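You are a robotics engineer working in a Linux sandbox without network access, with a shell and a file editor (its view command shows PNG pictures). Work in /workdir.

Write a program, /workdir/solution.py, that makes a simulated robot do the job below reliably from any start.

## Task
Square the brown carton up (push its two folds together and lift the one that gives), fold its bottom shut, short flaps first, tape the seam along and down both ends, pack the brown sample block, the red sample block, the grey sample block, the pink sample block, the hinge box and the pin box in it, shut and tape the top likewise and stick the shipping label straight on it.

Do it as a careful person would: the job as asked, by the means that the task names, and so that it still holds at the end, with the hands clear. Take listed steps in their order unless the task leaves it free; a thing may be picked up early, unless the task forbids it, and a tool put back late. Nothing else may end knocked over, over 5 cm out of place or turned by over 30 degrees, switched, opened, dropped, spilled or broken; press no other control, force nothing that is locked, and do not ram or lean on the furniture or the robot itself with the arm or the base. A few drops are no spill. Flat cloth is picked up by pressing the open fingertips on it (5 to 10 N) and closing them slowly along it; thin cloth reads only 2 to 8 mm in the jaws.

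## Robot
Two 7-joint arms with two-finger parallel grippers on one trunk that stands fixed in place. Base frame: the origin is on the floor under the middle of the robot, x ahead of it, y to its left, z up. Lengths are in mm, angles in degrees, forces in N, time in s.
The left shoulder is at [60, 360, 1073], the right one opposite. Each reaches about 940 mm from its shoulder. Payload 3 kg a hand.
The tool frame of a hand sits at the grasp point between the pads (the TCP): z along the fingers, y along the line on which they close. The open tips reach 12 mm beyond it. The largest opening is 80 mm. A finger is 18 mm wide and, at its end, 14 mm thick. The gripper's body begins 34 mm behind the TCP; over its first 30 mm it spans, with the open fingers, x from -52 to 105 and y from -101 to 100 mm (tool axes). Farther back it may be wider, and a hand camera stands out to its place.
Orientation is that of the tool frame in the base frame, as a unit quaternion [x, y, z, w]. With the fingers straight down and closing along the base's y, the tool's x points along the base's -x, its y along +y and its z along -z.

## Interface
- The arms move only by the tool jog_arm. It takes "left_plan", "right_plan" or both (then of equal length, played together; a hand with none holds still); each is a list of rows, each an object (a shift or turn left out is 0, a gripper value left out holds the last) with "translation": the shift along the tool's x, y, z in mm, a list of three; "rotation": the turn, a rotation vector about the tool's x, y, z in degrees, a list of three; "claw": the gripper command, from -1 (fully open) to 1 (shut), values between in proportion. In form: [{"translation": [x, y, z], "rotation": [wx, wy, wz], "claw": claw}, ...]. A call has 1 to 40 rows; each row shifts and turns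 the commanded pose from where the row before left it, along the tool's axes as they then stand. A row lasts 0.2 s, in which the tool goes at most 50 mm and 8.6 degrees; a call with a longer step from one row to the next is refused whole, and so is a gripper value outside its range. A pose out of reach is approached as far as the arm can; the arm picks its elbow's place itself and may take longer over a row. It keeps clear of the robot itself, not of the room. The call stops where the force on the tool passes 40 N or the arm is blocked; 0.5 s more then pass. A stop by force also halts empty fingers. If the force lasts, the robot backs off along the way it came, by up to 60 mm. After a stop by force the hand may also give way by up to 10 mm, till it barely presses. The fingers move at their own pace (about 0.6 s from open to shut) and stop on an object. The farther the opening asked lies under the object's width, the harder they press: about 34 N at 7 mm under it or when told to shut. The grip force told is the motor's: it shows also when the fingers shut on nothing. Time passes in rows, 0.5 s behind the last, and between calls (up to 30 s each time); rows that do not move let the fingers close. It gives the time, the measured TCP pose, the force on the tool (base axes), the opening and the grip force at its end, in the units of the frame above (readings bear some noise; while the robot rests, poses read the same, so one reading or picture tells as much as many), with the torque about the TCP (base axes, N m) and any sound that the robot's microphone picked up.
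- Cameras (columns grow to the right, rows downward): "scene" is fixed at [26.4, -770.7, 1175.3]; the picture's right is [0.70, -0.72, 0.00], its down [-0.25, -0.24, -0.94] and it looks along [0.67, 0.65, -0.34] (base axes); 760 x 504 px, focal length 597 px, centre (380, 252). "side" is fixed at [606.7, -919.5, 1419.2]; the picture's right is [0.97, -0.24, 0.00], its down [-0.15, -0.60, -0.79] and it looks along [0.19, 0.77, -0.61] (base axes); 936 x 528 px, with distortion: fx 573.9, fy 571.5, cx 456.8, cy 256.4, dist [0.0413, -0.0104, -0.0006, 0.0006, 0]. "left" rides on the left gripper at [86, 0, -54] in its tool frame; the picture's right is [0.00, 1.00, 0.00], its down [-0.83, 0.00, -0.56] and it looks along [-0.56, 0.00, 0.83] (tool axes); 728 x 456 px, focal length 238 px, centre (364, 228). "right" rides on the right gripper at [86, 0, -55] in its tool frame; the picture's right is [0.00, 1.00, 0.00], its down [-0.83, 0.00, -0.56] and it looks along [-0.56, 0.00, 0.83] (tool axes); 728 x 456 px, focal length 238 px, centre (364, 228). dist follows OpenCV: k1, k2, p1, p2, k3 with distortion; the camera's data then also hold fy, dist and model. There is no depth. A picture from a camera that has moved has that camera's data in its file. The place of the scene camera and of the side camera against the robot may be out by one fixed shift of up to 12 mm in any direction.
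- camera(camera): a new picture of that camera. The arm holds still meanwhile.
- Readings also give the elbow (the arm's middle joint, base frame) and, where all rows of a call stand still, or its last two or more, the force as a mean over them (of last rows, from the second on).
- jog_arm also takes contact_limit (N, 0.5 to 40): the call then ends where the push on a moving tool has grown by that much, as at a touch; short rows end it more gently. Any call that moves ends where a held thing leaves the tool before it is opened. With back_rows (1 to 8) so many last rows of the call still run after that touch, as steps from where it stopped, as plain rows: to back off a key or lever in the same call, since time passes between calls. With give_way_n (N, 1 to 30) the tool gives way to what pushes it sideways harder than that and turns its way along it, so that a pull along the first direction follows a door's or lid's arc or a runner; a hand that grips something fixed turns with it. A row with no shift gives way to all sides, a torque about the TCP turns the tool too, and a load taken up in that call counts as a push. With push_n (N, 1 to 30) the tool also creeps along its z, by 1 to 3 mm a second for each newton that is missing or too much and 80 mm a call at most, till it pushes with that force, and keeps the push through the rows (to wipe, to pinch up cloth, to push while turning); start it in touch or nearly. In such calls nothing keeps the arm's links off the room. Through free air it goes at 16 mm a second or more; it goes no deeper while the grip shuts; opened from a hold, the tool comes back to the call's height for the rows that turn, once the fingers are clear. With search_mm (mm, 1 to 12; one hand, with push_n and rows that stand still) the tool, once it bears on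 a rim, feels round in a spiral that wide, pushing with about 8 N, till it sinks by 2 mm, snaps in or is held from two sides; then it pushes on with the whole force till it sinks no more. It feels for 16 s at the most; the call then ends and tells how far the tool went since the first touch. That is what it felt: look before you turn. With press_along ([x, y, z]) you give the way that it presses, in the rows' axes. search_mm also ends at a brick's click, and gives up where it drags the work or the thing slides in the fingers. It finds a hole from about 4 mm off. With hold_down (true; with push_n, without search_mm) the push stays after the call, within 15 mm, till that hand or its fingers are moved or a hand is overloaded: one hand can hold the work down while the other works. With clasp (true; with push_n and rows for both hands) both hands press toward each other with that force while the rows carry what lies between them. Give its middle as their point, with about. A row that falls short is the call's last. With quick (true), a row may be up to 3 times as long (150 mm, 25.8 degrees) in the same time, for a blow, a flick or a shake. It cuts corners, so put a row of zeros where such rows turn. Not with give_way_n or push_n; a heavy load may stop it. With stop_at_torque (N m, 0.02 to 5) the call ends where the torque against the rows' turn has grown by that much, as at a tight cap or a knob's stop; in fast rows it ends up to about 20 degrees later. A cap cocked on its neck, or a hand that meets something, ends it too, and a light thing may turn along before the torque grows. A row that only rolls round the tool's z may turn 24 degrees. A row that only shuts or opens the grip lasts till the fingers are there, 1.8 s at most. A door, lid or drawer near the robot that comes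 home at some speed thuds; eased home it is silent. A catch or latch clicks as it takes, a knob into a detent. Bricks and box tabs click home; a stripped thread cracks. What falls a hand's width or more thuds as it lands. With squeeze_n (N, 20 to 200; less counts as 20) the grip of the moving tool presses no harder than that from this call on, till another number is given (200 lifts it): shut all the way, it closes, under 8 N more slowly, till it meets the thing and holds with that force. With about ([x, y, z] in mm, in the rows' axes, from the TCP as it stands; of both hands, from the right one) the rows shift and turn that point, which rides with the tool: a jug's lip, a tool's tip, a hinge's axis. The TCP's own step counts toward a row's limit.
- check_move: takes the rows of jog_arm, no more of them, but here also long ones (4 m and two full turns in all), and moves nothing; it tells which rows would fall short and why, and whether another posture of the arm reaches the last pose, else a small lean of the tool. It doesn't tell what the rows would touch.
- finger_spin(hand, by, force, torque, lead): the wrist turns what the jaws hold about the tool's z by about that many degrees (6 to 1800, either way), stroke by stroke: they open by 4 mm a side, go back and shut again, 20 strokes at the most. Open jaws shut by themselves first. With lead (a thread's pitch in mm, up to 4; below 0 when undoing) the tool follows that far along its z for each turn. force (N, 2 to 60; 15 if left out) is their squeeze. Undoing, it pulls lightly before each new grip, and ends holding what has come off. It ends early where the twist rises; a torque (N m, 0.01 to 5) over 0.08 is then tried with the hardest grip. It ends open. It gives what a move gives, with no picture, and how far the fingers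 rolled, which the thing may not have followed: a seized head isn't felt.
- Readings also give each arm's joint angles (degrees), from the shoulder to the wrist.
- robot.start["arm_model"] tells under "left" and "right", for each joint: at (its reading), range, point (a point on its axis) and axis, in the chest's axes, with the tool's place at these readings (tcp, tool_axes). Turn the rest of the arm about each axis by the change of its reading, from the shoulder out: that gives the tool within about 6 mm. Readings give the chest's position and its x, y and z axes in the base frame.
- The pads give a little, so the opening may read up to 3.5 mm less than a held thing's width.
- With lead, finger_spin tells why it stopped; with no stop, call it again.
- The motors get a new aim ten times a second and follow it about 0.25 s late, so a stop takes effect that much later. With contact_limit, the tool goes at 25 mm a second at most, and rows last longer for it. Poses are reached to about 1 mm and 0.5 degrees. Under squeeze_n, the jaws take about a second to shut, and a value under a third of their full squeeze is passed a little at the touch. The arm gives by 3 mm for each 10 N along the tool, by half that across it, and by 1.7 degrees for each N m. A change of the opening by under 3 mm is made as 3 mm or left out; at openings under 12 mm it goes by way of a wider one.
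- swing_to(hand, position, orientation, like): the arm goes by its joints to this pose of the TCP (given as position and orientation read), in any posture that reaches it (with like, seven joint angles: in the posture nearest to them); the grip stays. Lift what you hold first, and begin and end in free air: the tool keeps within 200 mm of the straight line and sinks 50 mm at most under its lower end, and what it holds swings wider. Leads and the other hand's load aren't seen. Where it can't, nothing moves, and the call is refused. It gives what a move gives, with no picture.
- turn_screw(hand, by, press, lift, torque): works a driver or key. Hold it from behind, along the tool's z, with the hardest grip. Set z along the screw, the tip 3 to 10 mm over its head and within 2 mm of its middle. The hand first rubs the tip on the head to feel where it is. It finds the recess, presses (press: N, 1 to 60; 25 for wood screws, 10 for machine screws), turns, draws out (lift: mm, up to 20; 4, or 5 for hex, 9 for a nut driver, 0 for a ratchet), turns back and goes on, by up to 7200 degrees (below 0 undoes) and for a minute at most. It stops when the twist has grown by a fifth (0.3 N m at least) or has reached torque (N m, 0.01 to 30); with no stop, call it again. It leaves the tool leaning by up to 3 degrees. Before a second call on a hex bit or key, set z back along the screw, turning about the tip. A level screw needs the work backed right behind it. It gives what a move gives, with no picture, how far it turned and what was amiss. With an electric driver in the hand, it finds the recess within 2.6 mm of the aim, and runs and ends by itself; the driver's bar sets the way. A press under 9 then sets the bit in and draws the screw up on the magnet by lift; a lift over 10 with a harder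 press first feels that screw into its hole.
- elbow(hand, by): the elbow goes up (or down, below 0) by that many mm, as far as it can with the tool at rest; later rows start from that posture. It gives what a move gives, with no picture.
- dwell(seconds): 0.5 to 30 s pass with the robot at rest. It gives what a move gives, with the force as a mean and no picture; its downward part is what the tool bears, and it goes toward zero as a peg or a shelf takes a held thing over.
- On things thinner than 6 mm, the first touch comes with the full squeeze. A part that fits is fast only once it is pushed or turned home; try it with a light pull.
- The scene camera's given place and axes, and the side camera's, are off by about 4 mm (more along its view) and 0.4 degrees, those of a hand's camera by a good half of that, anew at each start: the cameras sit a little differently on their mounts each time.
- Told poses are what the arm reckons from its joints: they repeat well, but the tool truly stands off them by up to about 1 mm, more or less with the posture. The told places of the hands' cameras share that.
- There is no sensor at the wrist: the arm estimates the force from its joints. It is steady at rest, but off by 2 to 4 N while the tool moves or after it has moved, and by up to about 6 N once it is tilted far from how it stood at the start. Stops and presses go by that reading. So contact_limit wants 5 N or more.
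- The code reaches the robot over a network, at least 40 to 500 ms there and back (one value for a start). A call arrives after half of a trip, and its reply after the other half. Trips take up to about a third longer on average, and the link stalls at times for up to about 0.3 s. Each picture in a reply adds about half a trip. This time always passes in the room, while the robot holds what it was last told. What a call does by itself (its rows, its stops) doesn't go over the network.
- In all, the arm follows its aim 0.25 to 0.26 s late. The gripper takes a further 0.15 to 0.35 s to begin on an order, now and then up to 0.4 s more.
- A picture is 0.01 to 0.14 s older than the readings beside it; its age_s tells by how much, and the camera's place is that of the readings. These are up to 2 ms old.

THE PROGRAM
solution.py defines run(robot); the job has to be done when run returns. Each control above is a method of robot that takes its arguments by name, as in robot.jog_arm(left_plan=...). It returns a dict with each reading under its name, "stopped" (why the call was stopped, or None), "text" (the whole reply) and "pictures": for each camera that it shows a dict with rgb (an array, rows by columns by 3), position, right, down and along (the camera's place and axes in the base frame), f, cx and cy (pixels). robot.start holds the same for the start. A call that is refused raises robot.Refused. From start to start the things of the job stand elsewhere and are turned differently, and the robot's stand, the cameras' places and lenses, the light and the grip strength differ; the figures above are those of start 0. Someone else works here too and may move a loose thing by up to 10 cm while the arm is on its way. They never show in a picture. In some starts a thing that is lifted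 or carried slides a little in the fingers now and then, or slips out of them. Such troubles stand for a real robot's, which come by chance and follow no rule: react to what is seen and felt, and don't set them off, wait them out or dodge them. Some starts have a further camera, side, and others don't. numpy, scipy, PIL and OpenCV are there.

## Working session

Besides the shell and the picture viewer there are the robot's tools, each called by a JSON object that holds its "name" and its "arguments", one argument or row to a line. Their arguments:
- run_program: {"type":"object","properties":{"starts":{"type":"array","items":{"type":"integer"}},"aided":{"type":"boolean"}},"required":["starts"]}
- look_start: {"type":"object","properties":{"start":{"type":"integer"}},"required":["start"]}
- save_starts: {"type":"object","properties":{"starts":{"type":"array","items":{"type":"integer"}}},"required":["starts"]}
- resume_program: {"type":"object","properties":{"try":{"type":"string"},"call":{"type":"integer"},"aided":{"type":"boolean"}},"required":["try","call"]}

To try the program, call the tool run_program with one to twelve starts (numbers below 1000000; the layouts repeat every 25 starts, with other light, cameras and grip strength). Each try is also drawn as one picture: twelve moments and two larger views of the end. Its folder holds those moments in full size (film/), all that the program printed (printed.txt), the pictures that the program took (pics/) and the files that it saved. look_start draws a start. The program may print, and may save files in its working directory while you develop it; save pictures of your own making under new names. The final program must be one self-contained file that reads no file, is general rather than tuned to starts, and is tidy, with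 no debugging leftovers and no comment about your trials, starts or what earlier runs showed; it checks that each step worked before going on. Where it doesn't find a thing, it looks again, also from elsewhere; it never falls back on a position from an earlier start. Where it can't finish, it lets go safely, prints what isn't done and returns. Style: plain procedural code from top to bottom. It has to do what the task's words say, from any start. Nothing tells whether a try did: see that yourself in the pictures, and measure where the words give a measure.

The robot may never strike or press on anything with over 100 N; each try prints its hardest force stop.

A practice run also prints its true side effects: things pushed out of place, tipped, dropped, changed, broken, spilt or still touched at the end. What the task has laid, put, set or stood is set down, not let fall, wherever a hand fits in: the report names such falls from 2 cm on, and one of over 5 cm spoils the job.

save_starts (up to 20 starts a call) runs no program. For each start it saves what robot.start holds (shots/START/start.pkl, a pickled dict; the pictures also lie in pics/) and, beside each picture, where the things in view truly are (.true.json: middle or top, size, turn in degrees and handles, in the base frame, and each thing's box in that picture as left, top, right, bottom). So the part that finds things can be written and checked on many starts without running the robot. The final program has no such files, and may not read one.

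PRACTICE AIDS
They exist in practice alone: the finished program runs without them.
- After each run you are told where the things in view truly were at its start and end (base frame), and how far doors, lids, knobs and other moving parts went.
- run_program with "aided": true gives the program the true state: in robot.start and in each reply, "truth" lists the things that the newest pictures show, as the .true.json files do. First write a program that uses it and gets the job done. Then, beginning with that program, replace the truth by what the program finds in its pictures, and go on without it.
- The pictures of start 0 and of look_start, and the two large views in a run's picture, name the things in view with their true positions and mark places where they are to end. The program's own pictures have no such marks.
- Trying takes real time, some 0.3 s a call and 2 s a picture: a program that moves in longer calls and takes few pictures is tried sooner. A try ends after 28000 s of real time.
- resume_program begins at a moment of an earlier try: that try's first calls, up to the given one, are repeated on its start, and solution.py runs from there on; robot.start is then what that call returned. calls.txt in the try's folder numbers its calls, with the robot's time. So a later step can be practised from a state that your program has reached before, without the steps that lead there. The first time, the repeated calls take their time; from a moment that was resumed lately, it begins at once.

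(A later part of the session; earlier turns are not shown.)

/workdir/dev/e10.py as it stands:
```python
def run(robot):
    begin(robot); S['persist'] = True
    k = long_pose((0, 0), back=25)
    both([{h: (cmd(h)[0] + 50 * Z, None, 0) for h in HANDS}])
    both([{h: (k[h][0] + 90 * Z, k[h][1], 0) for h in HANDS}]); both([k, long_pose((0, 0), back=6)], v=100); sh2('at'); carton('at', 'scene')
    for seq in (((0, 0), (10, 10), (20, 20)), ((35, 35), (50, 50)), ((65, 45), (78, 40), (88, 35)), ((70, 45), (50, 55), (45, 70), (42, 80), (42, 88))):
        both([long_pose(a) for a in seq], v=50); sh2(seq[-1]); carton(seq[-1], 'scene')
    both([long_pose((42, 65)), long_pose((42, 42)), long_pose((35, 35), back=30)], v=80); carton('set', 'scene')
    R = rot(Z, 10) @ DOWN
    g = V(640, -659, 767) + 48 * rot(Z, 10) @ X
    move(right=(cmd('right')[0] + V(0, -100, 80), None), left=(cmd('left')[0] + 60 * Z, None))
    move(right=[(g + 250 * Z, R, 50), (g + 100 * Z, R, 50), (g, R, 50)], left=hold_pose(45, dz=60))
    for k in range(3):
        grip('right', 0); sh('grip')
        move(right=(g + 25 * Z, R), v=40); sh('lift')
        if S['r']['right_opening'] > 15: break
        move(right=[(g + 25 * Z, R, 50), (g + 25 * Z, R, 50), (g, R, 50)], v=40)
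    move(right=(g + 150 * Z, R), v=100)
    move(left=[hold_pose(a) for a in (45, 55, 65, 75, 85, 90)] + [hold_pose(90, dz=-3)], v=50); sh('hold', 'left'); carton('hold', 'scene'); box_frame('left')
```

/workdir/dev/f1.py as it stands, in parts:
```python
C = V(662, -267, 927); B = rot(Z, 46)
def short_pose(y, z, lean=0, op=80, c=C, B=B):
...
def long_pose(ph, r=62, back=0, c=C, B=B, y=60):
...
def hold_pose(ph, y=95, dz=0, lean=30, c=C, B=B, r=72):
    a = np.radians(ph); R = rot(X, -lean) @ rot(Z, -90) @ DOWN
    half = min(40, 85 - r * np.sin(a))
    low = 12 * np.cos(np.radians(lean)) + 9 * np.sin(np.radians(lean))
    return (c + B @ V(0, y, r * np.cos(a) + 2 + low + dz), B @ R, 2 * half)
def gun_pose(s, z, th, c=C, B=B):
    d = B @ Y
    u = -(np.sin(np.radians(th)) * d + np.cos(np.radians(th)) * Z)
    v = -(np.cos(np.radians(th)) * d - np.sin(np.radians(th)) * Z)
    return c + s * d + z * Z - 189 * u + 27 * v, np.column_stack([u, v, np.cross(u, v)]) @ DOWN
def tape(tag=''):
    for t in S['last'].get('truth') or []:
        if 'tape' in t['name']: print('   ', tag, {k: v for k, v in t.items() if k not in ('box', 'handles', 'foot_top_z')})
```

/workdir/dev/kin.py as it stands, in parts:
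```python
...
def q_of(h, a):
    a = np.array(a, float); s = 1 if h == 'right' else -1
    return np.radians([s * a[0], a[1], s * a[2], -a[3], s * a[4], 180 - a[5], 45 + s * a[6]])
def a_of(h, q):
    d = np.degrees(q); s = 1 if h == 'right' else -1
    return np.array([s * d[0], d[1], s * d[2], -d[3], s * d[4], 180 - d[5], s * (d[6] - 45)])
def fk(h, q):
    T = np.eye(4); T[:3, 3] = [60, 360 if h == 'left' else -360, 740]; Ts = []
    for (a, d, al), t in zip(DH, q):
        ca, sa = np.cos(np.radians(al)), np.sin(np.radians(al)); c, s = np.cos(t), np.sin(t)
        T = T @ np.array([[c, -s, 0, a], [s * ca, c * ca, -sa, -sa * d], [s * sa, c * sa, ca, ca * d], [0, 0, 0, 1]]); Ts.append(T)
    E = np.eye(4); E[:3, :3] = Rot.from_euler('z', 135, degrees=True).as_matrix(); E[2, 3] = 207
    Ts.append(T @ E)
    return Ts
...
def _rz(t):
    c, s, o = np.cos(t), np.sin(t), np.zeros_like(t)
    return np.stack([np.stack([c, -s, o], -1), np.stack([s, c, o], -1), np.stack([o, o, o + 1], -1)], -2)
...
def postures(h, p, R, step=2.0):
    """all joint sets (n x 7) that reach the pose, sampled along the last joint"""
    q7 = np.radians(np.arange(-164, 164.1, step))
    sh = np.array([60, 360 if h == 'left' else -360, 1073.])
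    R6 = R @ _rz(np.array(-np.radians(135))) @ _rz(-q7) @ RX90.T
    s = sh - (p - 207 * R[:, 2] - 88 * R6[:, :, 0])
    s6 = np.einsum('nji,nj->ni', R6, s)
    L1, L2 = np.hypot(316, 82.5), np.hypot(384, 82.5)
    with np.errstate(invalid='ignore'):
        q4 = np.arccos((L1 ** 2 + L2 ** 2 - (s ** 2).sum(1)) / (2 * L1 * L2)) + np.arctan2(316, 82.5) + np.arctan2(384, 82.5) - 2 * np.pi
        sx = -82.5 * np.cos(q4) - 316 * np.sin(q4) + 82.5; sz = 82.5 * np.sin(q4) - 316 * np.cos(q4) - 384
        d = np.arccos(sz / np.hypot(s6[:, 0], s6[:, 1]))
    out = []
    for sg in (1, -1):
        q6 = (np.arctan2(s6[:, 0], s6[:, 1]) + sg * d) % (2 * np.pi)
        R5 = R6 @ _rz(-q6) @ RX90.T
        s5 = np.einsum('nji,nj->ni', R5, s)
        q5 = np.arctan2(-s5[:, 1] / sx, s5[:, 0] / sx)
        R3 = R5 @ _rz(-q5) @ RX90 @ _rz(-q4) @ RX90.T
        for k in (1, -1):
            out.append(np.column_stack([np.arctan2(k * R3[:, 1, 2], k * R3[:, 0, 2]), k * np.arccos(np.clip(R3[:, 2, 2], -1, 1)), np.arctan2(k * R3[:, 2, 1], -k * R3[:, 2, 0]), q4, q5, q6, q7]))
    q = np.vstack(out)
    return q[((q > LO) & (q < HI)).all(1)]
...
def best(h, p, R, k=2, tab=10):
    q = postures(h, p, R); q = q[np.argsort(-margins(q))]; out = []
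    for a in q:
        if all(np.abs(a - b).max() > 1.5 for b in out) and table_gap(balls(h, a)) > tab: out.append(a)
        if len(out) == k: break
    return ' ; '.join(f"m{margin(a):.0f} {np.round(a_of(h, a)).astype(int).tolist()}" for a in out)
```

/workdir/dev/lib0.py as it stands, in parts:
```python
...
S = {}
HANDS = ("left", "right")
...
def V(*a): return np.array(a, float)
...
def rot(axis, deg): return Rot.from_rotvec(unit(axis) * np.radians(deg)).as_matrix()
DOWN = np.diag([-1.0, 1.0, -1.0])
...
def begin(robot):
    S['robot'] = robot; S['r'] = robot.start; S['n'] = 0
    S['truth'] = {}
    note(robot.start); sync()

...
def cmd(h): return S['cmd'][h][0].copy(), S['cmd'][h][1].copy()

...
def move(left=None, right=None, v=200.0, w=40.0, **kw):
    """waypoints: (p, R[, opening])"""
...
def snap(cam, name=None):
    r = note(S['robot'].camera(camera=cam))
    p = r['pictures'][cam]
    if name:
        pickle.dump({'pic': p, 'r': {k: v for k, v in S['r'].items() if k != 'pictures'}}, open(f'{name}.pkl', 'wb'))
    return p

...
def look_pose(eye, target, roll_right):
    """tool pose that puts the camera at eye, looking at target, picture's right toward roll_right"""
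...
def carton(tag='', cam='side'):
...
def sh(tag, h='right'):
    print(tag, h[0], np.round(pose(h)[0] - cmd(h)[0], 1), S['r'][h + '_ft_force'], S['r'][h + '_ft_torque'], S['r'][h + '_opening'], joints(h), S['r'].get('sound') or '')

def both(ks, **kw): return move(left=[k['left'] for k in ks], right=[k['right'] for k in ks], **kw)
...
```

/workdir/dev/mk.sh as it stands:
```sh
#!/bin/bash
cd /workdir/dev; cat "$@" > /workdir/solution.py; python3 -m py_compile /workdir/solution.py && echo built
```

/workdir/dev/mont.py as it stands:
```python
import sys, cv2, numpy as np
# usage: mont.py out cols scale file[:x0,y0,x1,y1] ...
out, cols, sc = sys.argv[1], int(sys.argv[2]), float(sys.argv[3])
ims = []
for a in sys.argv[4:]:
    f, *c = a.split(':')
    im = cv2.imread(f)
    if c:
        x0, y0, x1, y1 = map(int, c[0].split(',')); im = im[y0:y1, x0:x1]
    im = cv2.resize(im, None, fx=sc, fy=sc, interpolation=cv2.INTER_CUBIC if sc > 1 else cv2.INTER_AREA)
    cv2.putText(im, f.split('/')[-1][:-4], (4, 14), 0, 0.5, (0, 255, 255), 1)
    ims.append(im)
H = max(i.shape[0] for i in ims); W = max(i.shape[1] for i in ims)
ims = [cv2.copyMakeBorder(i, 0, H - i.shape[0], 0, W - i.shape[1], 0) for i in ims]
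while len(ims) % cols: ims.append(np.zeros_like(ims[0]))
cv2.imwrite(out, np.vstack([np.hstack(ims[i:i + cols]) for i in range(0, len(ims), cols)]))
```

```bash
cd /workdir/dev; python3 - <<'EOF'
s=open('kin.py').read()
s=s.replace("45 + s * a[6]])","s * (45 + a[6])])").replace("s * (d[6] - 45)])","s * d[6] - 45])")
s=s.replace("Rot.from_euler('z', 135, degrees=True)","Rot.from_euler('z', 135 if h == 'right' else 225, degrees=True)").replace("_rz(np.array(-np.radians(135)))","_rz(np.array(-np.radians(135 if h == 'right' else 225)))")
open('kin.py','w').write(s)
s=open('e10.py').read()
s=s.replace("""    both([{h: (cmd(h)[0] + 50 * Z, None, 0) for h in HANDS}])
""","""    both([{h: (cmd(h)[0] + 50 * Z, None, 0) for h in HANDS}])
    move(left=(cmd('left')[0] + V(0, 80, 0), rot(Z, -60) @ DOWN))
""")
open('e10.py','w').write(s)
EOF
python3 -c "
from lib0 import *
from kin import *
E=fk('left',q_of('left',[8.9, 13.0, 4.9, 103.2, -1.2, 63.8, 14.2]))[-1]; print(E.round(2))
exec(open('f1.py').read())
print(best('left',*long_pose((0,0))['left'][:2]), best('left',*hold_pose(90)[:2]))
"; ./mk.sh lib0.py f1.py e10.py
```

```text
[[-1.0000e+00  0.0000e+00  0.0000e+00  6.6355e+02]
 [ 0.0000e+00  1.0000e+00 -0.0000e+00  2.1607e+02]
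 [-0.0000e+00 -0.0000e+00 -1.0000e+00  1.0603e+03]
 [ 0.0000e+00  0.0000e+00  0.0000e+00  1.0000e+00]]
m56 [32, 43, 3, 74, 45, 49, -135] ; m34 [-109, -65, 111, 72, 101, 80, -143] m57 [19, 42, 31, 93, -45, 25, 31] ; m56 [75, 43, -32, 93, 42, 24, -23]
built
```

{"name": "resume_program", "arguments": {
  "try": "028_start2",
  "call": 90,
  "aided": true
}}

```text
start 2: the program ran to its end; ended at 168 s after 23 calls; force stops 0; side effects: sp carton back bottom is still touched; sp carton front bottom is still touched; sp gun is still touched; picture: runs/030_start2/film.png
truly, at the start (base frame, mm): brown carton middle [735.0, -205.0, 742.0], turned -90.0 degrees; sample block middle [592.0, 147.0, 751.0], turned 164.0 degrees; brown carton inside top [690.0, -205.0, 828.0], turned -90.0 degrees; sample block middle [670.0, -5.0, 751.0], turned -103.0 degrees; sample block middle [708.0, 196.0, 751.0], turned 53.0 degrees; sample block middle [654.0, 75.0, 751.0], turned 2.0 degrees; hinge box middle [773.0, 30.0, 756.0], turned -86.0 degrees; pin box middle [847.0, 160.0, 756.0], turned 83.0 degrees; shipping label middle [865.0, 25.0, 815.0], turned -90.0 degrees; brown carton back bottom flap middle [641.0, -375.0, 752.0], turned to 0.0 degrees (shut 90.0, open 0.0); brown carton right bottom flap middle [645.0, -410.0, 745.0], turned to -0.0 degrees (shut 90.0, open 0.0); brown carton back wall middle [735.0, -375.0, 752.0], turned to 178.0 degrees (shut 90.0, open 0.0); brown carton front bottom flap middle [641.0, -205.0, 742.0], turned to 0.0 degrees (shut 90.0, open 0.0); brown carton left bottom flap middle [645.0, -170.0, 749.0], turned to 0.0 degrees (shut 90.0, open 0.0); brown carton right wall middle [735.0, -410.0, 745.0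], turned to 2.0 degrees (shut 90.0, open 0.0); brown carton left wall middle [735.0, -170.0, 749.0], turned to 2.0 degrees (shut 90.0, open 0.0)
truly, at the end (base frame, mm): brown carton middle [602.0, -330.0, 876.0], turned -42.0 degrees; sample block middle [592.0, 147.0, 751.0], turned 164.0 degrees; brown carton inside top [660.0, -266.0, 921.0], turned -42.0 degrees; sample block middle [670.0, -5.0, 751.0], turned -103.0 degrees; sample block middle [708.0, 196.0, 751.0], turned 53.0 degrees; sample block middle [654.0, 75.0, 751.0], turned 2.0 degrees; hinge box middle [773.0, 30.0, 756.0], turned -86.0 degrees; pin box middle [847.0, 160.0, 756.0], turned 83.0 degrees; shipping label middle [865.0, 25.0, 815.0], turned -90.0 degrees; brown carton left bottom flap middle [602.0, -217.0, 922.0], turned to 91.1 degrees (shut 90.0, open 0.0); red tape gun middle [729.0, -626.0, 919.0], turned 10.0 degrees; brown carton left wall middle [572.0, -187.0, 876.0], turned to 87.7 degrees (shut 90.0, open 0.0); brown carton front bottom flap middle [631.0, -298.0, 929.0], turned to 87.9 degrees (shut 90.0, open 0.0); brown carton back bottom flap middle [694.0, -238.0, 929.0], turned to 87.7 degrees (shut 90.0, open 0.0); brown carton back wall middle [723.0, -206.0, 876.0], turned to 92.3 degrees (shut 90.0, open 0.0); brown carton left top flap middle [571.0, -186.0, 787.0], turned to -0.2 degrees (shut 90.0, open 0.0)
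truly, parts that move: brown carton back bottom flap turns from 90 (shut) to 0 (open) degrees: 0 at the start, -1.2 to 87.7 on the way, 87.7 at the end; brown carton right bottom flap turns from 90 (shut) to 0 (open) degrees: -0 at the start, -0 to 95.5 on the way, 95.4 at the end; brown carton back wall turns from 90 (shut) to 0 (open) degrees: 178 at the start, 91.2 to 178 on the way, 92.3 at the end; brown carton front bottom flap turns from 90 (shut) to 0 (open) degrees: 0 at the start, -0.2 to 87.9 on the way, 87.9 at the end; brown carton left bottom flap turns from 90 (shut) to 0 (open) degrees: 0 at the start, 0 to 91.2 on the way, 91.1 at the end; brown carton right wall turns from 90 (shut) to 0 (open) degrees: 2 at the start, 2 to 88.8 on the way, 87.7 at the end; brown carton left wall turns from 90 (shut) to 0 (open) degrees: 2 at the start, 2 to 88.8 on the way, 87.7 at the end; brown carton front top flap turns from 90 (shut) to 0 (open) degrees: 0.9 at the start, 0.6 to 0.9 on the way, 0.6 at the end
at l [-0.5  0.3 -0.2] [-2.9, 0.4, 2.6] [0.06, -0.15, 0.12] 0.0 [12, 47, 31, 76, 21, 43, -125] 
at r [-0.8 -0.8  0.1] [-1.6, 0.6, -0.8] [-0.01, -0.18, -0.22] 0.0 [14, -11, -8, 148, 40, 27, -74] 
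<at> c=[601.0, -329.0, 876.0] yaw=-44.0 tilt=90 bbf=-1 bw=91 fbf=-0 ftf=1 lbf=91 lw=89 rbf=96
(20, 20) l [2.1 3.2 1.9] [2.5, 3.1, 3.7] [0.16, 0.0, -0.19] 0.0 [13, 46, 31, 78, 21, 41, -124] 
(20, 20) r [-1.4 -1.8  0.9] [-4.7, -4.2, 1.0] [-0.06, 0.04, -0.16] 0.0 [15, -7, -7, 144, 40, 26, -72] 
<(20, 20)> c=[602.0, -327.0, 876.0] yaw=-43.0 tilt=90 bbf=16 bw=92 fbf=19 ftf=1 lbf=91 lw=88 rbf=96
(50, 50) l [3.3 3.8 1.4] [2.4, 5.9, 2.9] [0.18, -0.07, -0.26] 0.0 [15, 46, 32, 80, 21, 37, -123] 
(50, 50) r [-1.8 -1.8  0.7] [-5.1, -5.3, 0.9] [-0.09, -0.07, -0.06] 0.0 [16, -1, -6, 140, 43, 24, -73] 
<(50, 50)> c=[602.0, -329.0, 876.0] yaw=-42.0 tilt=90 bbf=45 bw=92 fbf=51 lbf=91 ltf=-0 lw=88 rbf=95
(88, 35) l [1.8 2.1 4.4] [1.4, 2.0, 8.1] [0.33, -0.18, -0.16] 0.0 [17, 48, 32, 81, 21, 33, -123] 
(88, 35) r [-1.1  0.   0.5] [-2.2, -0.7, -0.1] [0.11, 0.14, -0.33] 0.0 [16, -4, -6, 142, 41, 25, -72] 
<(88, 35)> c=[598.0, -332.0, 876.0] yaw=-43.0 tilt=90 bbf=80 bw=92 fbf=40 lbf=91 ltf=-0 lw=88 rbf=95
(42, 88) l [-0.3 -0.1  0.4] [-1.9, -0.7, 2.1] [0.15, -0.17, -0.11] 0.0 [15, 46, 32, 79, 20, 38, -122] 
(42, 88) r [-1.  -0.2  2.9] [-1.6, -1.2, 3.7] [-0.03, 0.02, -0.02] 0.0 [17, 5, -4, 138, 50, 20, -79] 
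<(42, 88)> c=[603.0, -329.0, 876.0] yaw=-42.0 tilt=90 bbf=42 bw=92 fbf=86 lbf=91 ltf=-0 lw=88 rbf=95
<set> c=[602.0, -330.0, 876.0] yaw=-42.0 tilt=90 bbf=40 bw=92 fbf=43 ftf=1 lbf=91 lw=88 rbf=95
grip r [ 0.   0.1 -0.7] [-1.7, 0.7, 0.2] [-0.01, -0.33, -0.08] 21.9 [-9, 52, -18, 90, 21, 42, -47] 
lift r [-0.5 -0.  -0.9] [-1.0, -0.3, -4.6] [-0.07, 0.27, -0.32] 21.9 [-9, 49, -19, 91, 20, 44, -46] 
hold l [-0.3 -1.   6. ] [-0.2, -0.4, 9.2] [-0.07, -0.08, -0.04] 25.5 [54, 37, -8, 96, 8, 17, -2] 
<hold> c=[602.0, -330.0, 876.0] yaw=-42.0 tilt=90 bbf=88 bw=92 fbf=88 lbf=91 ltf=-0 lw=88
   inside {'name': 'brown carton inside', 'top': [660.0, -266.0, 921.0], 'size': [228.0, 158.0], 'yaw': -42.0}
```

View /workdir/runs/030_start2/film.png

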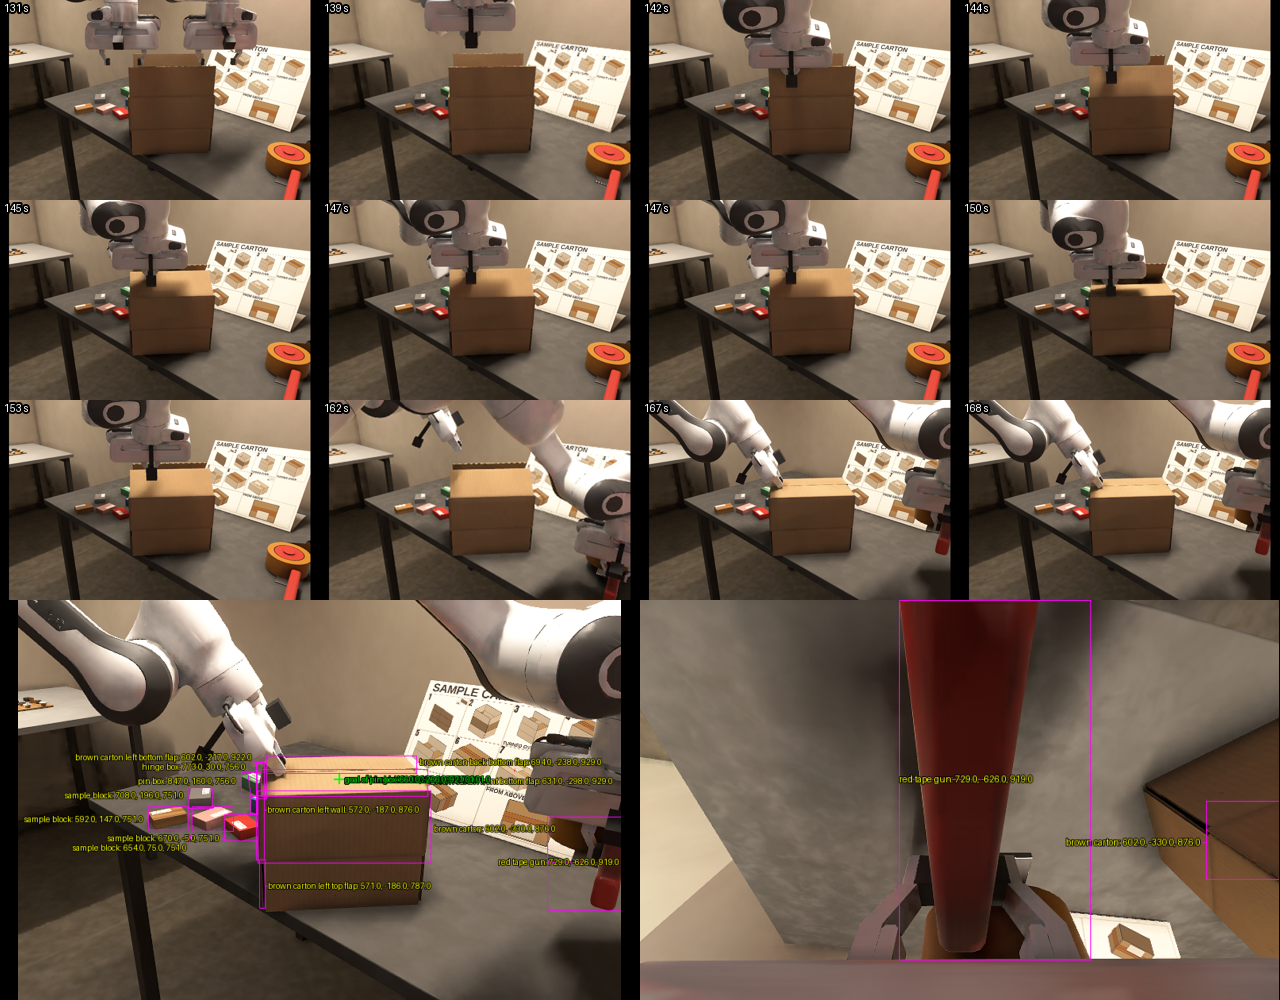

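```bash
cd /workdir; tail -2 runs/030_start2/calls.txt; grep -o '"[^"]*"' runs/030_start2/printed.txt | head; tail -1 runs/030_start2/trace.txt
```

```text
112 167.4 s camera
113 167.6 s camera
167.3 [593.4, -202.0, 946.9] F[-0.2, -0.4, 9.2] T[-0.07, -0.08, -0.04] o25.5 q[54, 37, -8, 96, 8, 17, -2] | [687.6, -651.3, 916.3] F[-1.0, -0.1, -4.1] T[-0.11, 0.19, -0.09] o21.9 q[-7, 37, -22, 92, 16, 55, -44] 
```

```bash
cd /workdir/dev
sed -i 's/^C = V(662, -267, 927); B = rot(Z, 46)/C = V(660, -266, 929); B = rot(Z, 48)/' f1.py
cat > e11.py <<'EOF'
def run(robot):
    begin(robot); S['persist'] = True
    move(left=hold_pose(90, dz=-11), v=30); sh('hold', 'left'); carton('hold', 'scene')
    move(right=[(V(680, -600, 1080), rot(Z, -42) @ DOWN), gun_pose(-165, -20, -45)], v=150, w=25); sh('near')
    move(right=gun_pose(-150, -55, -45), v=60); sh('near'); snap('side'); tape()
    for s in (-140, -135, -131, -127, -123):
        move(right=[gun_pose(s, -55, -45)] * 3, v=25); sh(s)
    snap('side'); tape()
    for z in (-40, -20, -3):
        move(right=gun_pose(-123, z, -45), v=30); sh(z)
    snap('side'); tape()
    for a, th in ((30, -35), (60, -20), (90, 0)):
        move(right=gun_pose(-120 - 5 * np.cos(np.radians(a)), 5 * np.sin(np.radians(a)), th), v=40, w=15); sh(a)
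    snap('side'); tape()
    for s in (-100, -70):
        move(right=gun_pose(s, 7, 5), v=30); sh(s)
    snap('side'); snap('scene'); tape(); print(S['last']['text'][-1500:])
EOF
./mk.sh lib0.py f1.py e11.py
```

```text
built
```

{"name": "resume_program", "arguments": {
  "try": "030_start2",
  "call": 113,
  "aided": true
}}

```text
start 2: the program ran to its end; ended at 200 s after 23 calls; force stops 0; side effects: sp carton back bottom is still touched; sp carton front bottom is still touched; sp gun is still touched; picture: runs/031_start2/film.png
truly, at the start (base frame, mm): brown carton middle [735.0, -205.0, 742.0], turned -90.0 degrees; sample block middle [592.0, 147.0, 751.0], turned 164.0 degrees; brown carton inside top [690.0, -205.0, 828.0], turned -90.0 degrees; sample block middle [670.0, -5.0, 751.0], turned -103.0 degrees; sample block middle [708.0, 196.0, 751.0], turned 53.0 degrees; sample block middle [654.0, 75.0, 751.0], turned 2.0 degrees; hinge box middle [773.0, 30.0, 756.0], turned -86.0 degrees; pin box middle [847.0, 160.0, 756.0], turned 83.0 degrees; shipping label middle [865.0, 25.0, 815.0], turned -90.0 degrees; brown carton back bottom flap middle [641.0, -375.0, 752.0], turned to 0.0 degrees (shut 90.0, open 0.0); brown carton right bottom flap middle [645.0, -410.0, 745.0], turned to -0.0 degrees (shut 90.0, open 0.0); brown carton back wall middle [735.0, -375.0, 752.0], turned to 178.0 degrees (shut 90.0, open 0.0); brown carton front bottom flap middle [641.0, -205.0, 742.0], turned to 0.0 degrees (shut 90.0, open 0.0); brown carton left bottom flap middle [645.0, -170.0, 749.0], turned to 0.0 degrees (shut 90.0, open 0.0); brown carton right wall middle [735.0, -410.0, 745.0], turned to 2.0 degrees (shut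 90.0, open 0.0); brown carton left wall middle [735.0, -170.0, 749.0], turned to 2.0 degrees (shut 90.0, open 0.0)
truly, at the end (base frame, mm): brown carton middle [599.0, -332.0, 876.0], turned -42.0 degrees; sample block middle [592.0, 147.0, 751.0], turned 164.0 degrees; brown carton inside top [658.0, -268.0, 921.0], turned -42.0 degrees; sample block middle [670.0, -5.0, 751.0], turned -103.0 degrees; sample block middle [708.0, 196.0, 751.0], turned 53.0 degrees; sample block middle [654.0, 75.0, 751.0], turned 2.0 degrees; hinge box middle [773.0, 30.0, 756.0], turned -86.0 degrees; pin box middle [847.0, 160.0, 756.0], turned 83.0 degrees; shipping label middle [865.0, 25.0, 815.0], turned -90.0 degrees; brown carton left bottom flap middle [601.0, -217.0, 922.0], turned to 92.1 degrees (shut 90.0, open 0.0); brown carton left wall middle [570.0, -187.0, 876.0], turned to 88.1 degrees (shut 90.0, open 0.0); red tape gun middle [735.0, -337.0, 1086.0], turned -46.0 degrees; brown carton front bottom flap middle [628.0, -300.0, 927.0], turned to 90.4 degrees (shut 90.0, open 0.0); brown carton back bottom flap middle [691.0, -239.0, 927.0], turned to 90.5 degrees (shut 90.0, open 0.0); brown carton back wall middle [720.0, -207.0, 876.0], turned to 91.9 degrees (shut 90.0, open 0.0); brown carton left top flap middle [570.0, -187.0, 786.0], turned to -0.2 degrees (shut 90.0, open 0.0)
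truly, parts that move: brown carton back bottom flap turns from 90 (shut) to 0 (open) degrees: 0 at the start, -1.2 to 90.5 on the way, 90.5 at the end; brown carton right bottom flap turns from 90 (shut) to 0 (open) degrees: -0 at the start, -0 to 95.5 on the way, 95.4 at the end; brown carton back wall turns from 90 (shut) to 0 (open) degrees: 178 at the start, 91.2 to 178 on the way, 91.9 at the end; brown carton front bottom flap turns from 90 (shut) to 0 (open) degrees: 0 at the start, -0.2 to 90.4 on the way, 90.4 at the end; brown carton left bottom flap turns from 90 (shut) to 0 (open) degrees: 0 at the start, 0 to 92.1 on the way, 92.1 at the end; brown carton right wall turns from 90 (shut) to 0 (open) degrees: 2 at the start, 2 to 88.8 on the way, 87.7 at the end; brown carton left wall turns from 90 (shut) to 0 (open) degrees: 2 at the start, 2 to 88.8 on the way, 88.1 at the end; brown carton front top flap turns from 90 (shut) to 0 (open) degrees: 0.9 at the start, 0.6 to 0.9 on the way, 0.6 at the end
 [ 1.8 -0.4  8.2] [0.6, -0.7, 20.1] [0.07, -0.01, -0.18] 25.5 [56, 37, -10, 96, 8, 17, 0] 
<hold> c=[599.0, -332.0, 877.0] yaw=-42.0 tilt=90 bbf=90 bw=92 fbf=90 lbf=91 ltf=-0 lw=88
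  TEXT right hand out of reach, approached as far as the arm can: row 23 (row 23: the arm is stretched; short by 10.0 mm and 5.0 degrees)
near r [0. 0. 0.] [-0.8, 0.0, -5.3] [0.26, 0.11, -0.34] 21.9 [-22, 63, -16, 25, 50, 114, 60] 
near r [ 0.7 -1.1 -0.8] [-3.1, 1.0, -5.3] [-0.1, 0.08, -0.71] 21.9 [-55, 78, 68, 72, 40, 38, 108] 
     {'name': 'red tape gun', 'centre': [869.0, -460.0, 944.0], 'size': [307.0, 125.0, 58.0], 'yaw': 139.0, 'tilt': 89}
-140 r [ 0.9 -1.6 -0.6] [-3.3, 1.8, -7.2] [0.12, 0.04, -0.75] 21.9 [-56, 77, 69, 75, 41, 37, 107] 
  TEXT heard: rip
-135 r [ 1.4 -2.5  0.6] [-0.6, -1.6, -5.4] [-0.22, -0.3, -0.78] 21.9 [-57, 77, 69, 77, 41, 36, 106] 
-131 r [ 2.3 -4.5  0.5] [2.2, -3.8, -5.6] [-0.38, -0.59, -0.79] 21.9 [-58, 77, 70, 78, 41, 35, 105] 
-127 r [ 2.3 -5.7  1.3] [3.2, -5.3, -4.8] [-0.55, -0.67, -0.8] 22.2 [-58, 76, 70, 79, 42, 35, 104] 
-123 r [ 2.3 -5.6  0.9] [4.0, -6.0, -4.3] [-0.62, -0.67, -0.69] 22.8 [-59, 76, 70, 80, 42, 34, 104] 
     {'name': 'red tape gun', 'centre': [853.0, -449.0, 944.0], 'size': [307.0, 125.0, 58.0], 'yaw': 138.0, 'tilt': 89}
-40 r [ 2.  -4.8 -0.3] [1.3, -4.7, -6.2] [-0.41, -0.5, -0.76] 23.1 [-59, 75, 71, 81, 42, 34, 104] 
  TEXT heard: rip
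-20 r [ 1.7 -4.6 -0.4] [2.8, -4.7, -7.1] [-0.56, -0.58, -0.57] 23.1 [-60, 74, 72, 82, 41, 33, 107] 
  TEXT heard: rip
-3 r [ 1.5 -4.3 -0.8] [1.9, -3.5, -6.9] [-0.61, -0.44, -0.68] 23.1 [-60, 72, 72, 82, 42, 33, 108] 
     {'name': 'red tape gun', 'centre': [853.0, -448.0, 994.0], 'size': [307.0, 125.0, 58.0], 'yaw': 139.0, 'tilt': 89}
30 r [ 2.  -2.7 -0.5] [-0.3, -1.4, -5.4] [-0.35, -0.22, -0.78] 23.1 [-63, 70, 76, 88, 42, 30, 99] 
60 r [ 2.  -2.2  0. ] [1.5, -2.8, -3.9] [-0.48, -0.23, -0.46] 23.1 [-69, 70, 83, 98, 41, 23, 85] 
  TEXT heard: rip
90 r [ 2.  -0.9  0. ] [-1.5, -2.2, -3.9] [0.01, -0.23, -0.69] 23.1 [-75, 73, 92, 112, 39, 12, 66] 
     {'name': 'red tape gun', 'centre': [784.0, -383.0, 1080.0], 'size': [307.0, 125.0, 58.0], 'yaw': -50.0, 'tilt': 89}
-100 r [ 3.1 -2.5  0.9] [2.4, -4.5, -0.3] [-0.66, -0.83, -0.69] 24.0 [-77, 76, 95, 119, 38, 6, 60] 
  TEXT heard: rip
-70 r [1.9 0.6 2.6] [-2.3, 1.4, 6.5] [-0.01, 0.21, -0.72] 21.9 [-78, 78, 98, 124, 40, 1, 60] 
     {'name': 'red tape gun', 'centre': [735.0, -337.0, 1086.0], 'size': [307.0, 125.0, 58.0], 'yaw': -46.0, 'tilt': 90}
taken
```

```bash
cd /workdir; ls runs/031_start2/pics/*.png; f=(runs/031_start2/pics/*side.png); python3 dev/mont.py tmp/m.png 3 1.6 $(for a in ${f[@]}; do echo $a:380,40,660,330; done) $(ls runs/031_start2/pics/*scene.png | tail -1):280,60,560,350
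```

```text
runs/031_start2/pics/143_left.png
runs/031_start2/pics/145_scene.png
runs/031_start2/pics/149_side.png
runs/031_start2/pics/155_side.png
runs/031_start2/pics/160_side.png
runs/031_start2/pics/164_side.png
runs/031_start2/pics/168_side.png
runs/031_start2/pics/169_scene.png
```

View /workdir/tmp/m.png

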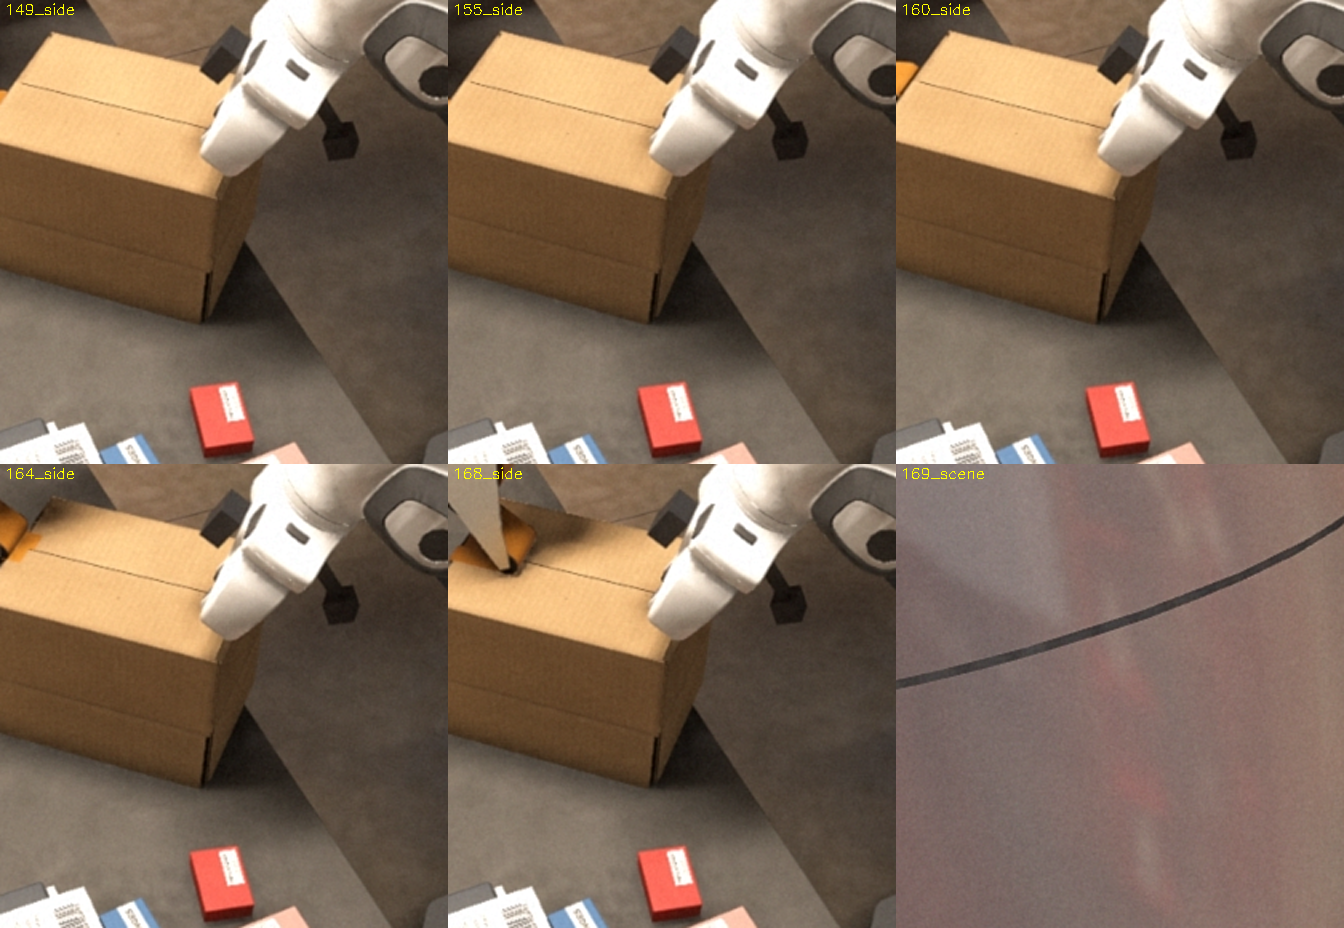

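```bash
cd /workdir; f=(runs/031_start2/pics/*side.png); python3 dev/mont.py tmp/m.png 3 1.7 $(for a in ${f[@]}; do echo $a:210,0,470,260; done); cat runs/031_start2/pics/168_side.json | head -c 600; tail -3 runs/031_start2/calls.txt
```

```text
{"position": [957.4, 453.2, 1576.4], "right": [-0.9241, 0.3823, 0.0], "down": [0.3047, 0.7364, -0.604], "along": [-0.2309, -0.5581, -0.797], "f": 630.5, "cx": 456.8, "cy": 256.4, "fy": 627.8, "dist": [0.0413, -0.0104, -0.0006, 0.0006, 0], "model": "radial", "age_s": 0.103}134 199.4 s jog_arm
135 199.5 s camera
136 199.7 s camera
```

View /workdir/tmp/m.png

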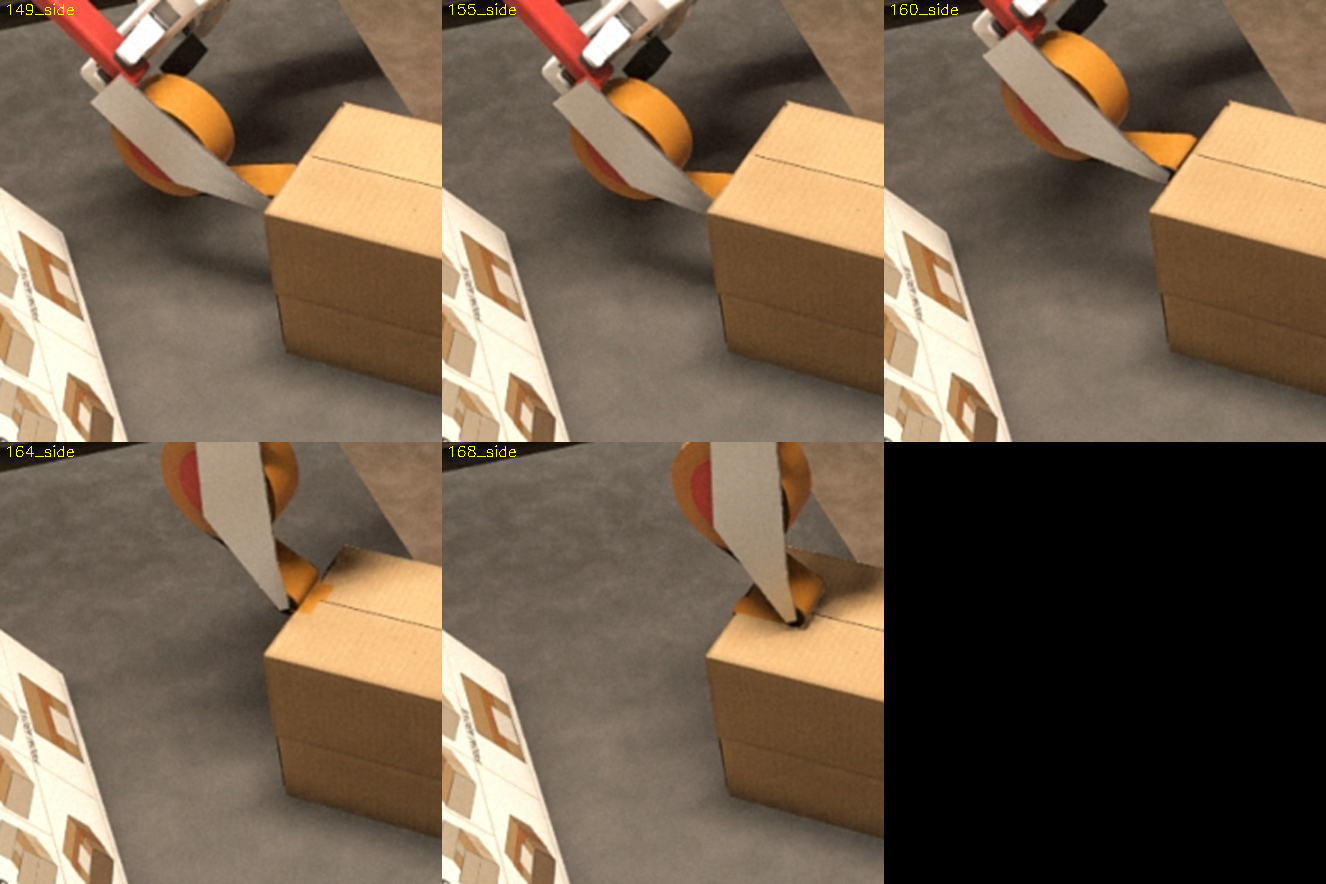

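```bash
cd /workdir/dev
sed -i 's/^C = V(660, -266, 929); B = rot(Z, 48)/C = V(658, -268, 929); B = rot(Z, 48)/' f1.py
cat > e12.py <<'EOF'
def run(robot):
    begin(robot); S['persist'] = True
    S['cmd']['right'] = gun_pose(-70, 7, 5, c=V(660, -266, 929)); S['cmd']['left'] = hold_pose(90, dz=-11, c=V(660, -266, 929))[:2]
    move(right=gun_pose(-40, 7, 5), v=40); sh(-40)
    move(left=hold_pose(90, dz=40), v=60); carton('let', 'side'); sh('let')
    move(left=look_pose(V(640, 60, 1050), V(590, -200, 900), -X)); sh('look', 'left'); snap('left')
    for s in (20, 70, 110):
        move(right=gun_pose(s, 8, 8), v=50); sh(s); carton(s, 'left')
    for a, th in ((0, 10), (30, 25), (60, 40), (90, 50)):
        move(right=gun_pose(120 + 9 * np.sin(np.radians(a)), 9 * np.cos(np.radians(a)), th), v=40, w=15); sh(a); carton(a, 'left')
    for z in (-15, -30, -45, -60):
        move(right=gun_pose(129, z, 50), v=30); sh(z); carton(z, 'left')
    for th in (44, 38, 32):
        move(right=gun_pose(131, -60, th), v=30, w=10); sh(th); carton(th, 'left')
    for s in (145, 170, 200):
        move(right=gun_pose(s, -60, 32), v=30); sh(s); carton(s, 'left')
    snap('side')
EOF
./mk.sh lib0.py f1.py e12.py; python3 -c "
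from lib0 import *
from kin import *
print(best('left',*look_pose(V(640, 60, 1050), V(590, -200, 900), -X)))"
```

```text
built
m61 [23, 38, -10, 105, 102, 94, 43] ; m34 [-123, -51, 130, 107, 126, 115, 51]
```

{"name": "resume_program", "arguments": {
  "try": "031_start2",
  "call": 136,
  "aided": true
}}

```text
start 2: the program ran to its end; ended at 235 s after 41 calls; force stops 0; side effects: none; picture: runs/032_start2/film.png
truly, at the start (base frame, mm): brown carton middle [735.0, -205.0, 742.0], turned -90.0 degrees; sample block middle [592.0, 147.0, 751.0], turned 164.0 degrees; brown carton inside top [690.0, -205.0, 828.0], turned -90.0 degrees; sample block middle [670.0, -5.0, 751.0], turned -103.0 degrees; sample block middle [708.0, 196.0, 751.0], turned 53.0 degrees; sample block middle [654.0, 75.0, 751.0], turned 2.0 degrees; hinge box middle [773.0, 30.0, 756.0], turned -86.0 degrees; pin box middle [847.0, 160.0, 756.0], turned 83.0 degrees; shipping label middle [865.0, 25.0, 815.0], turned -90.0 degrees; brown carton back bottom flap middle [641.0, -375.0, 752.0], turned to 0.0 degrees (shut 90.0, open 0.0); brown carton right bottom flap middle [645.0, -410.0, 745.0], turned to -0.0 degrees (shut 90.0, open 0.0); brown carton back wall middle [735.0, -375.0, 752.0], turned to 178.0 degrees (shut 90.0, open 0.0); brown carton front bottom flap middle [641.0, -205.0, 742.0], turned to 0.0 degrees (shut 90.0, open 0.0); brown carton left bottom flap middle [645.0, -170.0, 749.0], turned to 0.0 degrees (shut 90.0, open 0.0); brown carton right wall middle [735.0, -410.0, 745.0], turned to 2.0 degrees (shut 90.0, open 0.0); brown carton left wall middle [735.0, -170.0, 749.0], turned to 2.0 degrees (shut 90.0, open 0.0)
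truly, at the end (base frame, mm): brown carton middle [578.0, -299.0, 876.0], turned -51.0 degrees; sample block middle [592.0, 147.0, 751.0], turned 164.0 degrees; sample block middle [670.0, -5.0, 751.0], turned -103.0 degrees; sample block middle [708.0, 196.0, 751.0], turned 53.0 degrees; sample block middle [654.0, 75.0, 751.0], turned 2.0 degrees; hinge box middle [773.0, 30.0, 756.0], turned -86.0 degrees; pin box middle [847.0, 160.0, 756.0], turned 83.0 degrees; shipping label middle [865.0, 25.0, 815.0], turned -90.0 degrees; brown carton left wall middle [570.0, -151.0, 876.0], turned to 88.3 degrees (shut 90.0, open 0.0); brown carton left bottom flap middle [596.0, -185.0, 922.0], turned to 91.1 degrees (shut 90.0, open 0.0); brown carton back bottom flap middle [689.0, -215.0, 953.0], turned to 53.5 degrees (shut 90.0, open 0.0); brown carton front bottom flap middle [605.0, -277.0, 953.0], turned to 53.4 degrees (shut 90.0, open 0.0); brown carton back wall middle [716.0, -193.0, 876.0], turned to 91.7 degrees (shut 90.0, open 0.0); brown carton left top flap middle [570.0, -151.0, 787.0], turned to -0.2 degrees (shut 90.0, open 0.0); brown carton back top flap middle [715.0, -194.0, 783.0], turned to 1.5 degrees (shut 90.0, open 0.0); brown carton right bottom flap middle [697.0, -306.0, 919.0], turned to 95.2 degrees (shut 90.0, open 0.0)
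truly, parts that move: brown carton back bottom flap turns from 90 (shut) to 0 (open) degrees: 0 at the start, 0 to 90.4 on the way, 53.5 at the end; brown carton right bottom flap turns from 90 (shut) to 0 (open) degrees: -0 at the start, -0 to 95.3 on the way, 95.2 at the end; brown carton back wall turns from 90 (shut) to 0 (open) degrees: 178 at the start, 91.7 to 178 on the way, 91.7 at the end; brown carton front bottom flap turns from 90 (shut) to 0 (open) degrees: 0 at the start, 0 to 90.3 on the way, 53.4 at the end; brown carton left bottom flap turns from 90 (shut) to 0 (open) degrees: 0 at the start, 0 to 91.6 on the way, 91.1 at the end; brown carton right wall turns from 90 (shut) to 0 (open) degrees: 2 at the start, 2 to 2 on the way, 2 at the end; brown carton left wall turns from 90 (shut) to 0 (open) degrees: 2 at the start, 2 to 88.3 on the way, 88.3 at the end; brown carton left top flap turns from 90 (shut) to 0 (open) degrees: -0.2 at the start, -0.2 to -0.2 on the way, -0.2 at the end
, -6, -33, 68] 
<-45> c=[578.0, -299.0, 876.0] yaw=-51.0 tilt=90 bbf=54 btf=2 bw=92 fbf=53 lbf=91 ltf=-0 lw=88
  TEXT right hand out of reach, approached as far as the arm can: row 1 (row 1: joint 6 at its end (1 is at the shoulder); short by 5.0 mm and 1.0 degrees)
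-60 r [0. 0. 0.] [-2.8, 1.4, -1.1] [0.04, 0.23, -0.66] 0.0 [-77, 83, 89, 168, -6, -33, 68] 
<-60> c=[578.0, -299.0, 876.0] yaw=-51.0 tilt=90 bbf=54 btf=2 bw=92 fbf=53 lbf=91 ltf=-0 lw=88
  TEXT right hand out of reach, approached as far as the arm can: row 1 (row 1: joint 6 at its end (1 is at the shoulder); short by 4.0 mm and 2.0 degrees)
44 r [0. 0. 0.] [-3.4, 1.1, -1.6] [0.14, 0.15, -0.76] 0.0 [-76, 84, 90, 168, -4, -33, 66] 
<44> c=[578.0, -299.0, 876.0] yaw=-51.0 tilt=90 bbf=54 btf=2 bw=92 fbf=53 lbf=91 ltf=-0 lw=88
  TEXT right hand out of reach, approached as far as the arm can: row 1 (row 1: joint 6 at its end (1 is at the shoulder); short by 5.0 mm and 2.0 degrees)
38 r [0. 0. 0.] [-3.2, 0.6, -1.2] [0.13, 0.2, -0.73] 0.0 [-76, 86, 90, 168, 0, -33, 62] 
<38> c=[578.0, -299.0, 876.0] yaw=-51.0 tilt=90 bbf=54 btf=2 bw=92 fbf=53 lbf=91 ltf=-0 lw=88
  TEXT right hand out of reach, approached as far as the arm can: row 1 (row 1: joint 6 at its end (1 is at the shoulder); short by 5.0 mm and 1.0 degrees)
32 r [0. 0. 0.] [-3.3, 0.8, -1.9] [0.2, 0.14, -0.76] 0.0 [-76, 88, 91, 168, 3, -33, 58] 
<32> c=[578.0, -299.0, 876.0] yaw=-51.0 tilt=90 bbf=54 btf=2 bw=92 fbf=53 lbf=91 ltf=-0 lw=88
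  TEXT right hand out of reach, approached as far as the arm can: row 1 (row 1: joint 6 at its end (1 is at the shoulder); short by 5.0 mm and 2.0 degrees)
145 r [0. 0. 0.] [-3.5, 1.0, -2.1] [0.23, 0.14, -0.82] 0.0 [-76, 87, 91, 168, 2, -33, 60] 
<145> c=[578.0, -299.0, 876.0] yaw=-51.0 tilt=90 bbf=54 btf=2 bw=92 fbf=53 lbf=91 ltf=-0 lw=88
  TEXT right hand out of reach, approached as far as the arm can: row 1 (row 1: joint 6 at its end (1 is at the shoulder); short by 5.0 mm and 2.0 degrees)
170 r [0. 0. 0.] [-2.6, 0.5, -2.3] [0.25, 0.09, -0.77] 0.0 [-77, 86, 90, 168, -1, -33, 62] 
<170> c=[578.0, -299.0, 876.0] yaw=-51.0 tilt=90 bbf=54 btf=2 bw=92 fbf=53 lbf=91 ltf=-0 lw=88
  TEXT right hand out of reach, approached as far as the arm can: row 1 (row 1: joint 6 at its end (1 is at the shoulder); short by 5.0 mm and 1.0 degrees)
200 r [0. 0. 0.] [-2.7, 0.2, -1.2] [0.14, 0.16, -0.73] 0.0 [-77, 88, 90, 168, 2, -33, 60] 
<200> c=[578.0, -299.0, 876.0] yaw=-51.0 tilt=90 bbf=54 btf=2 bw=92 fbf=53 lbf=91 ltf=-0 lw=88
```

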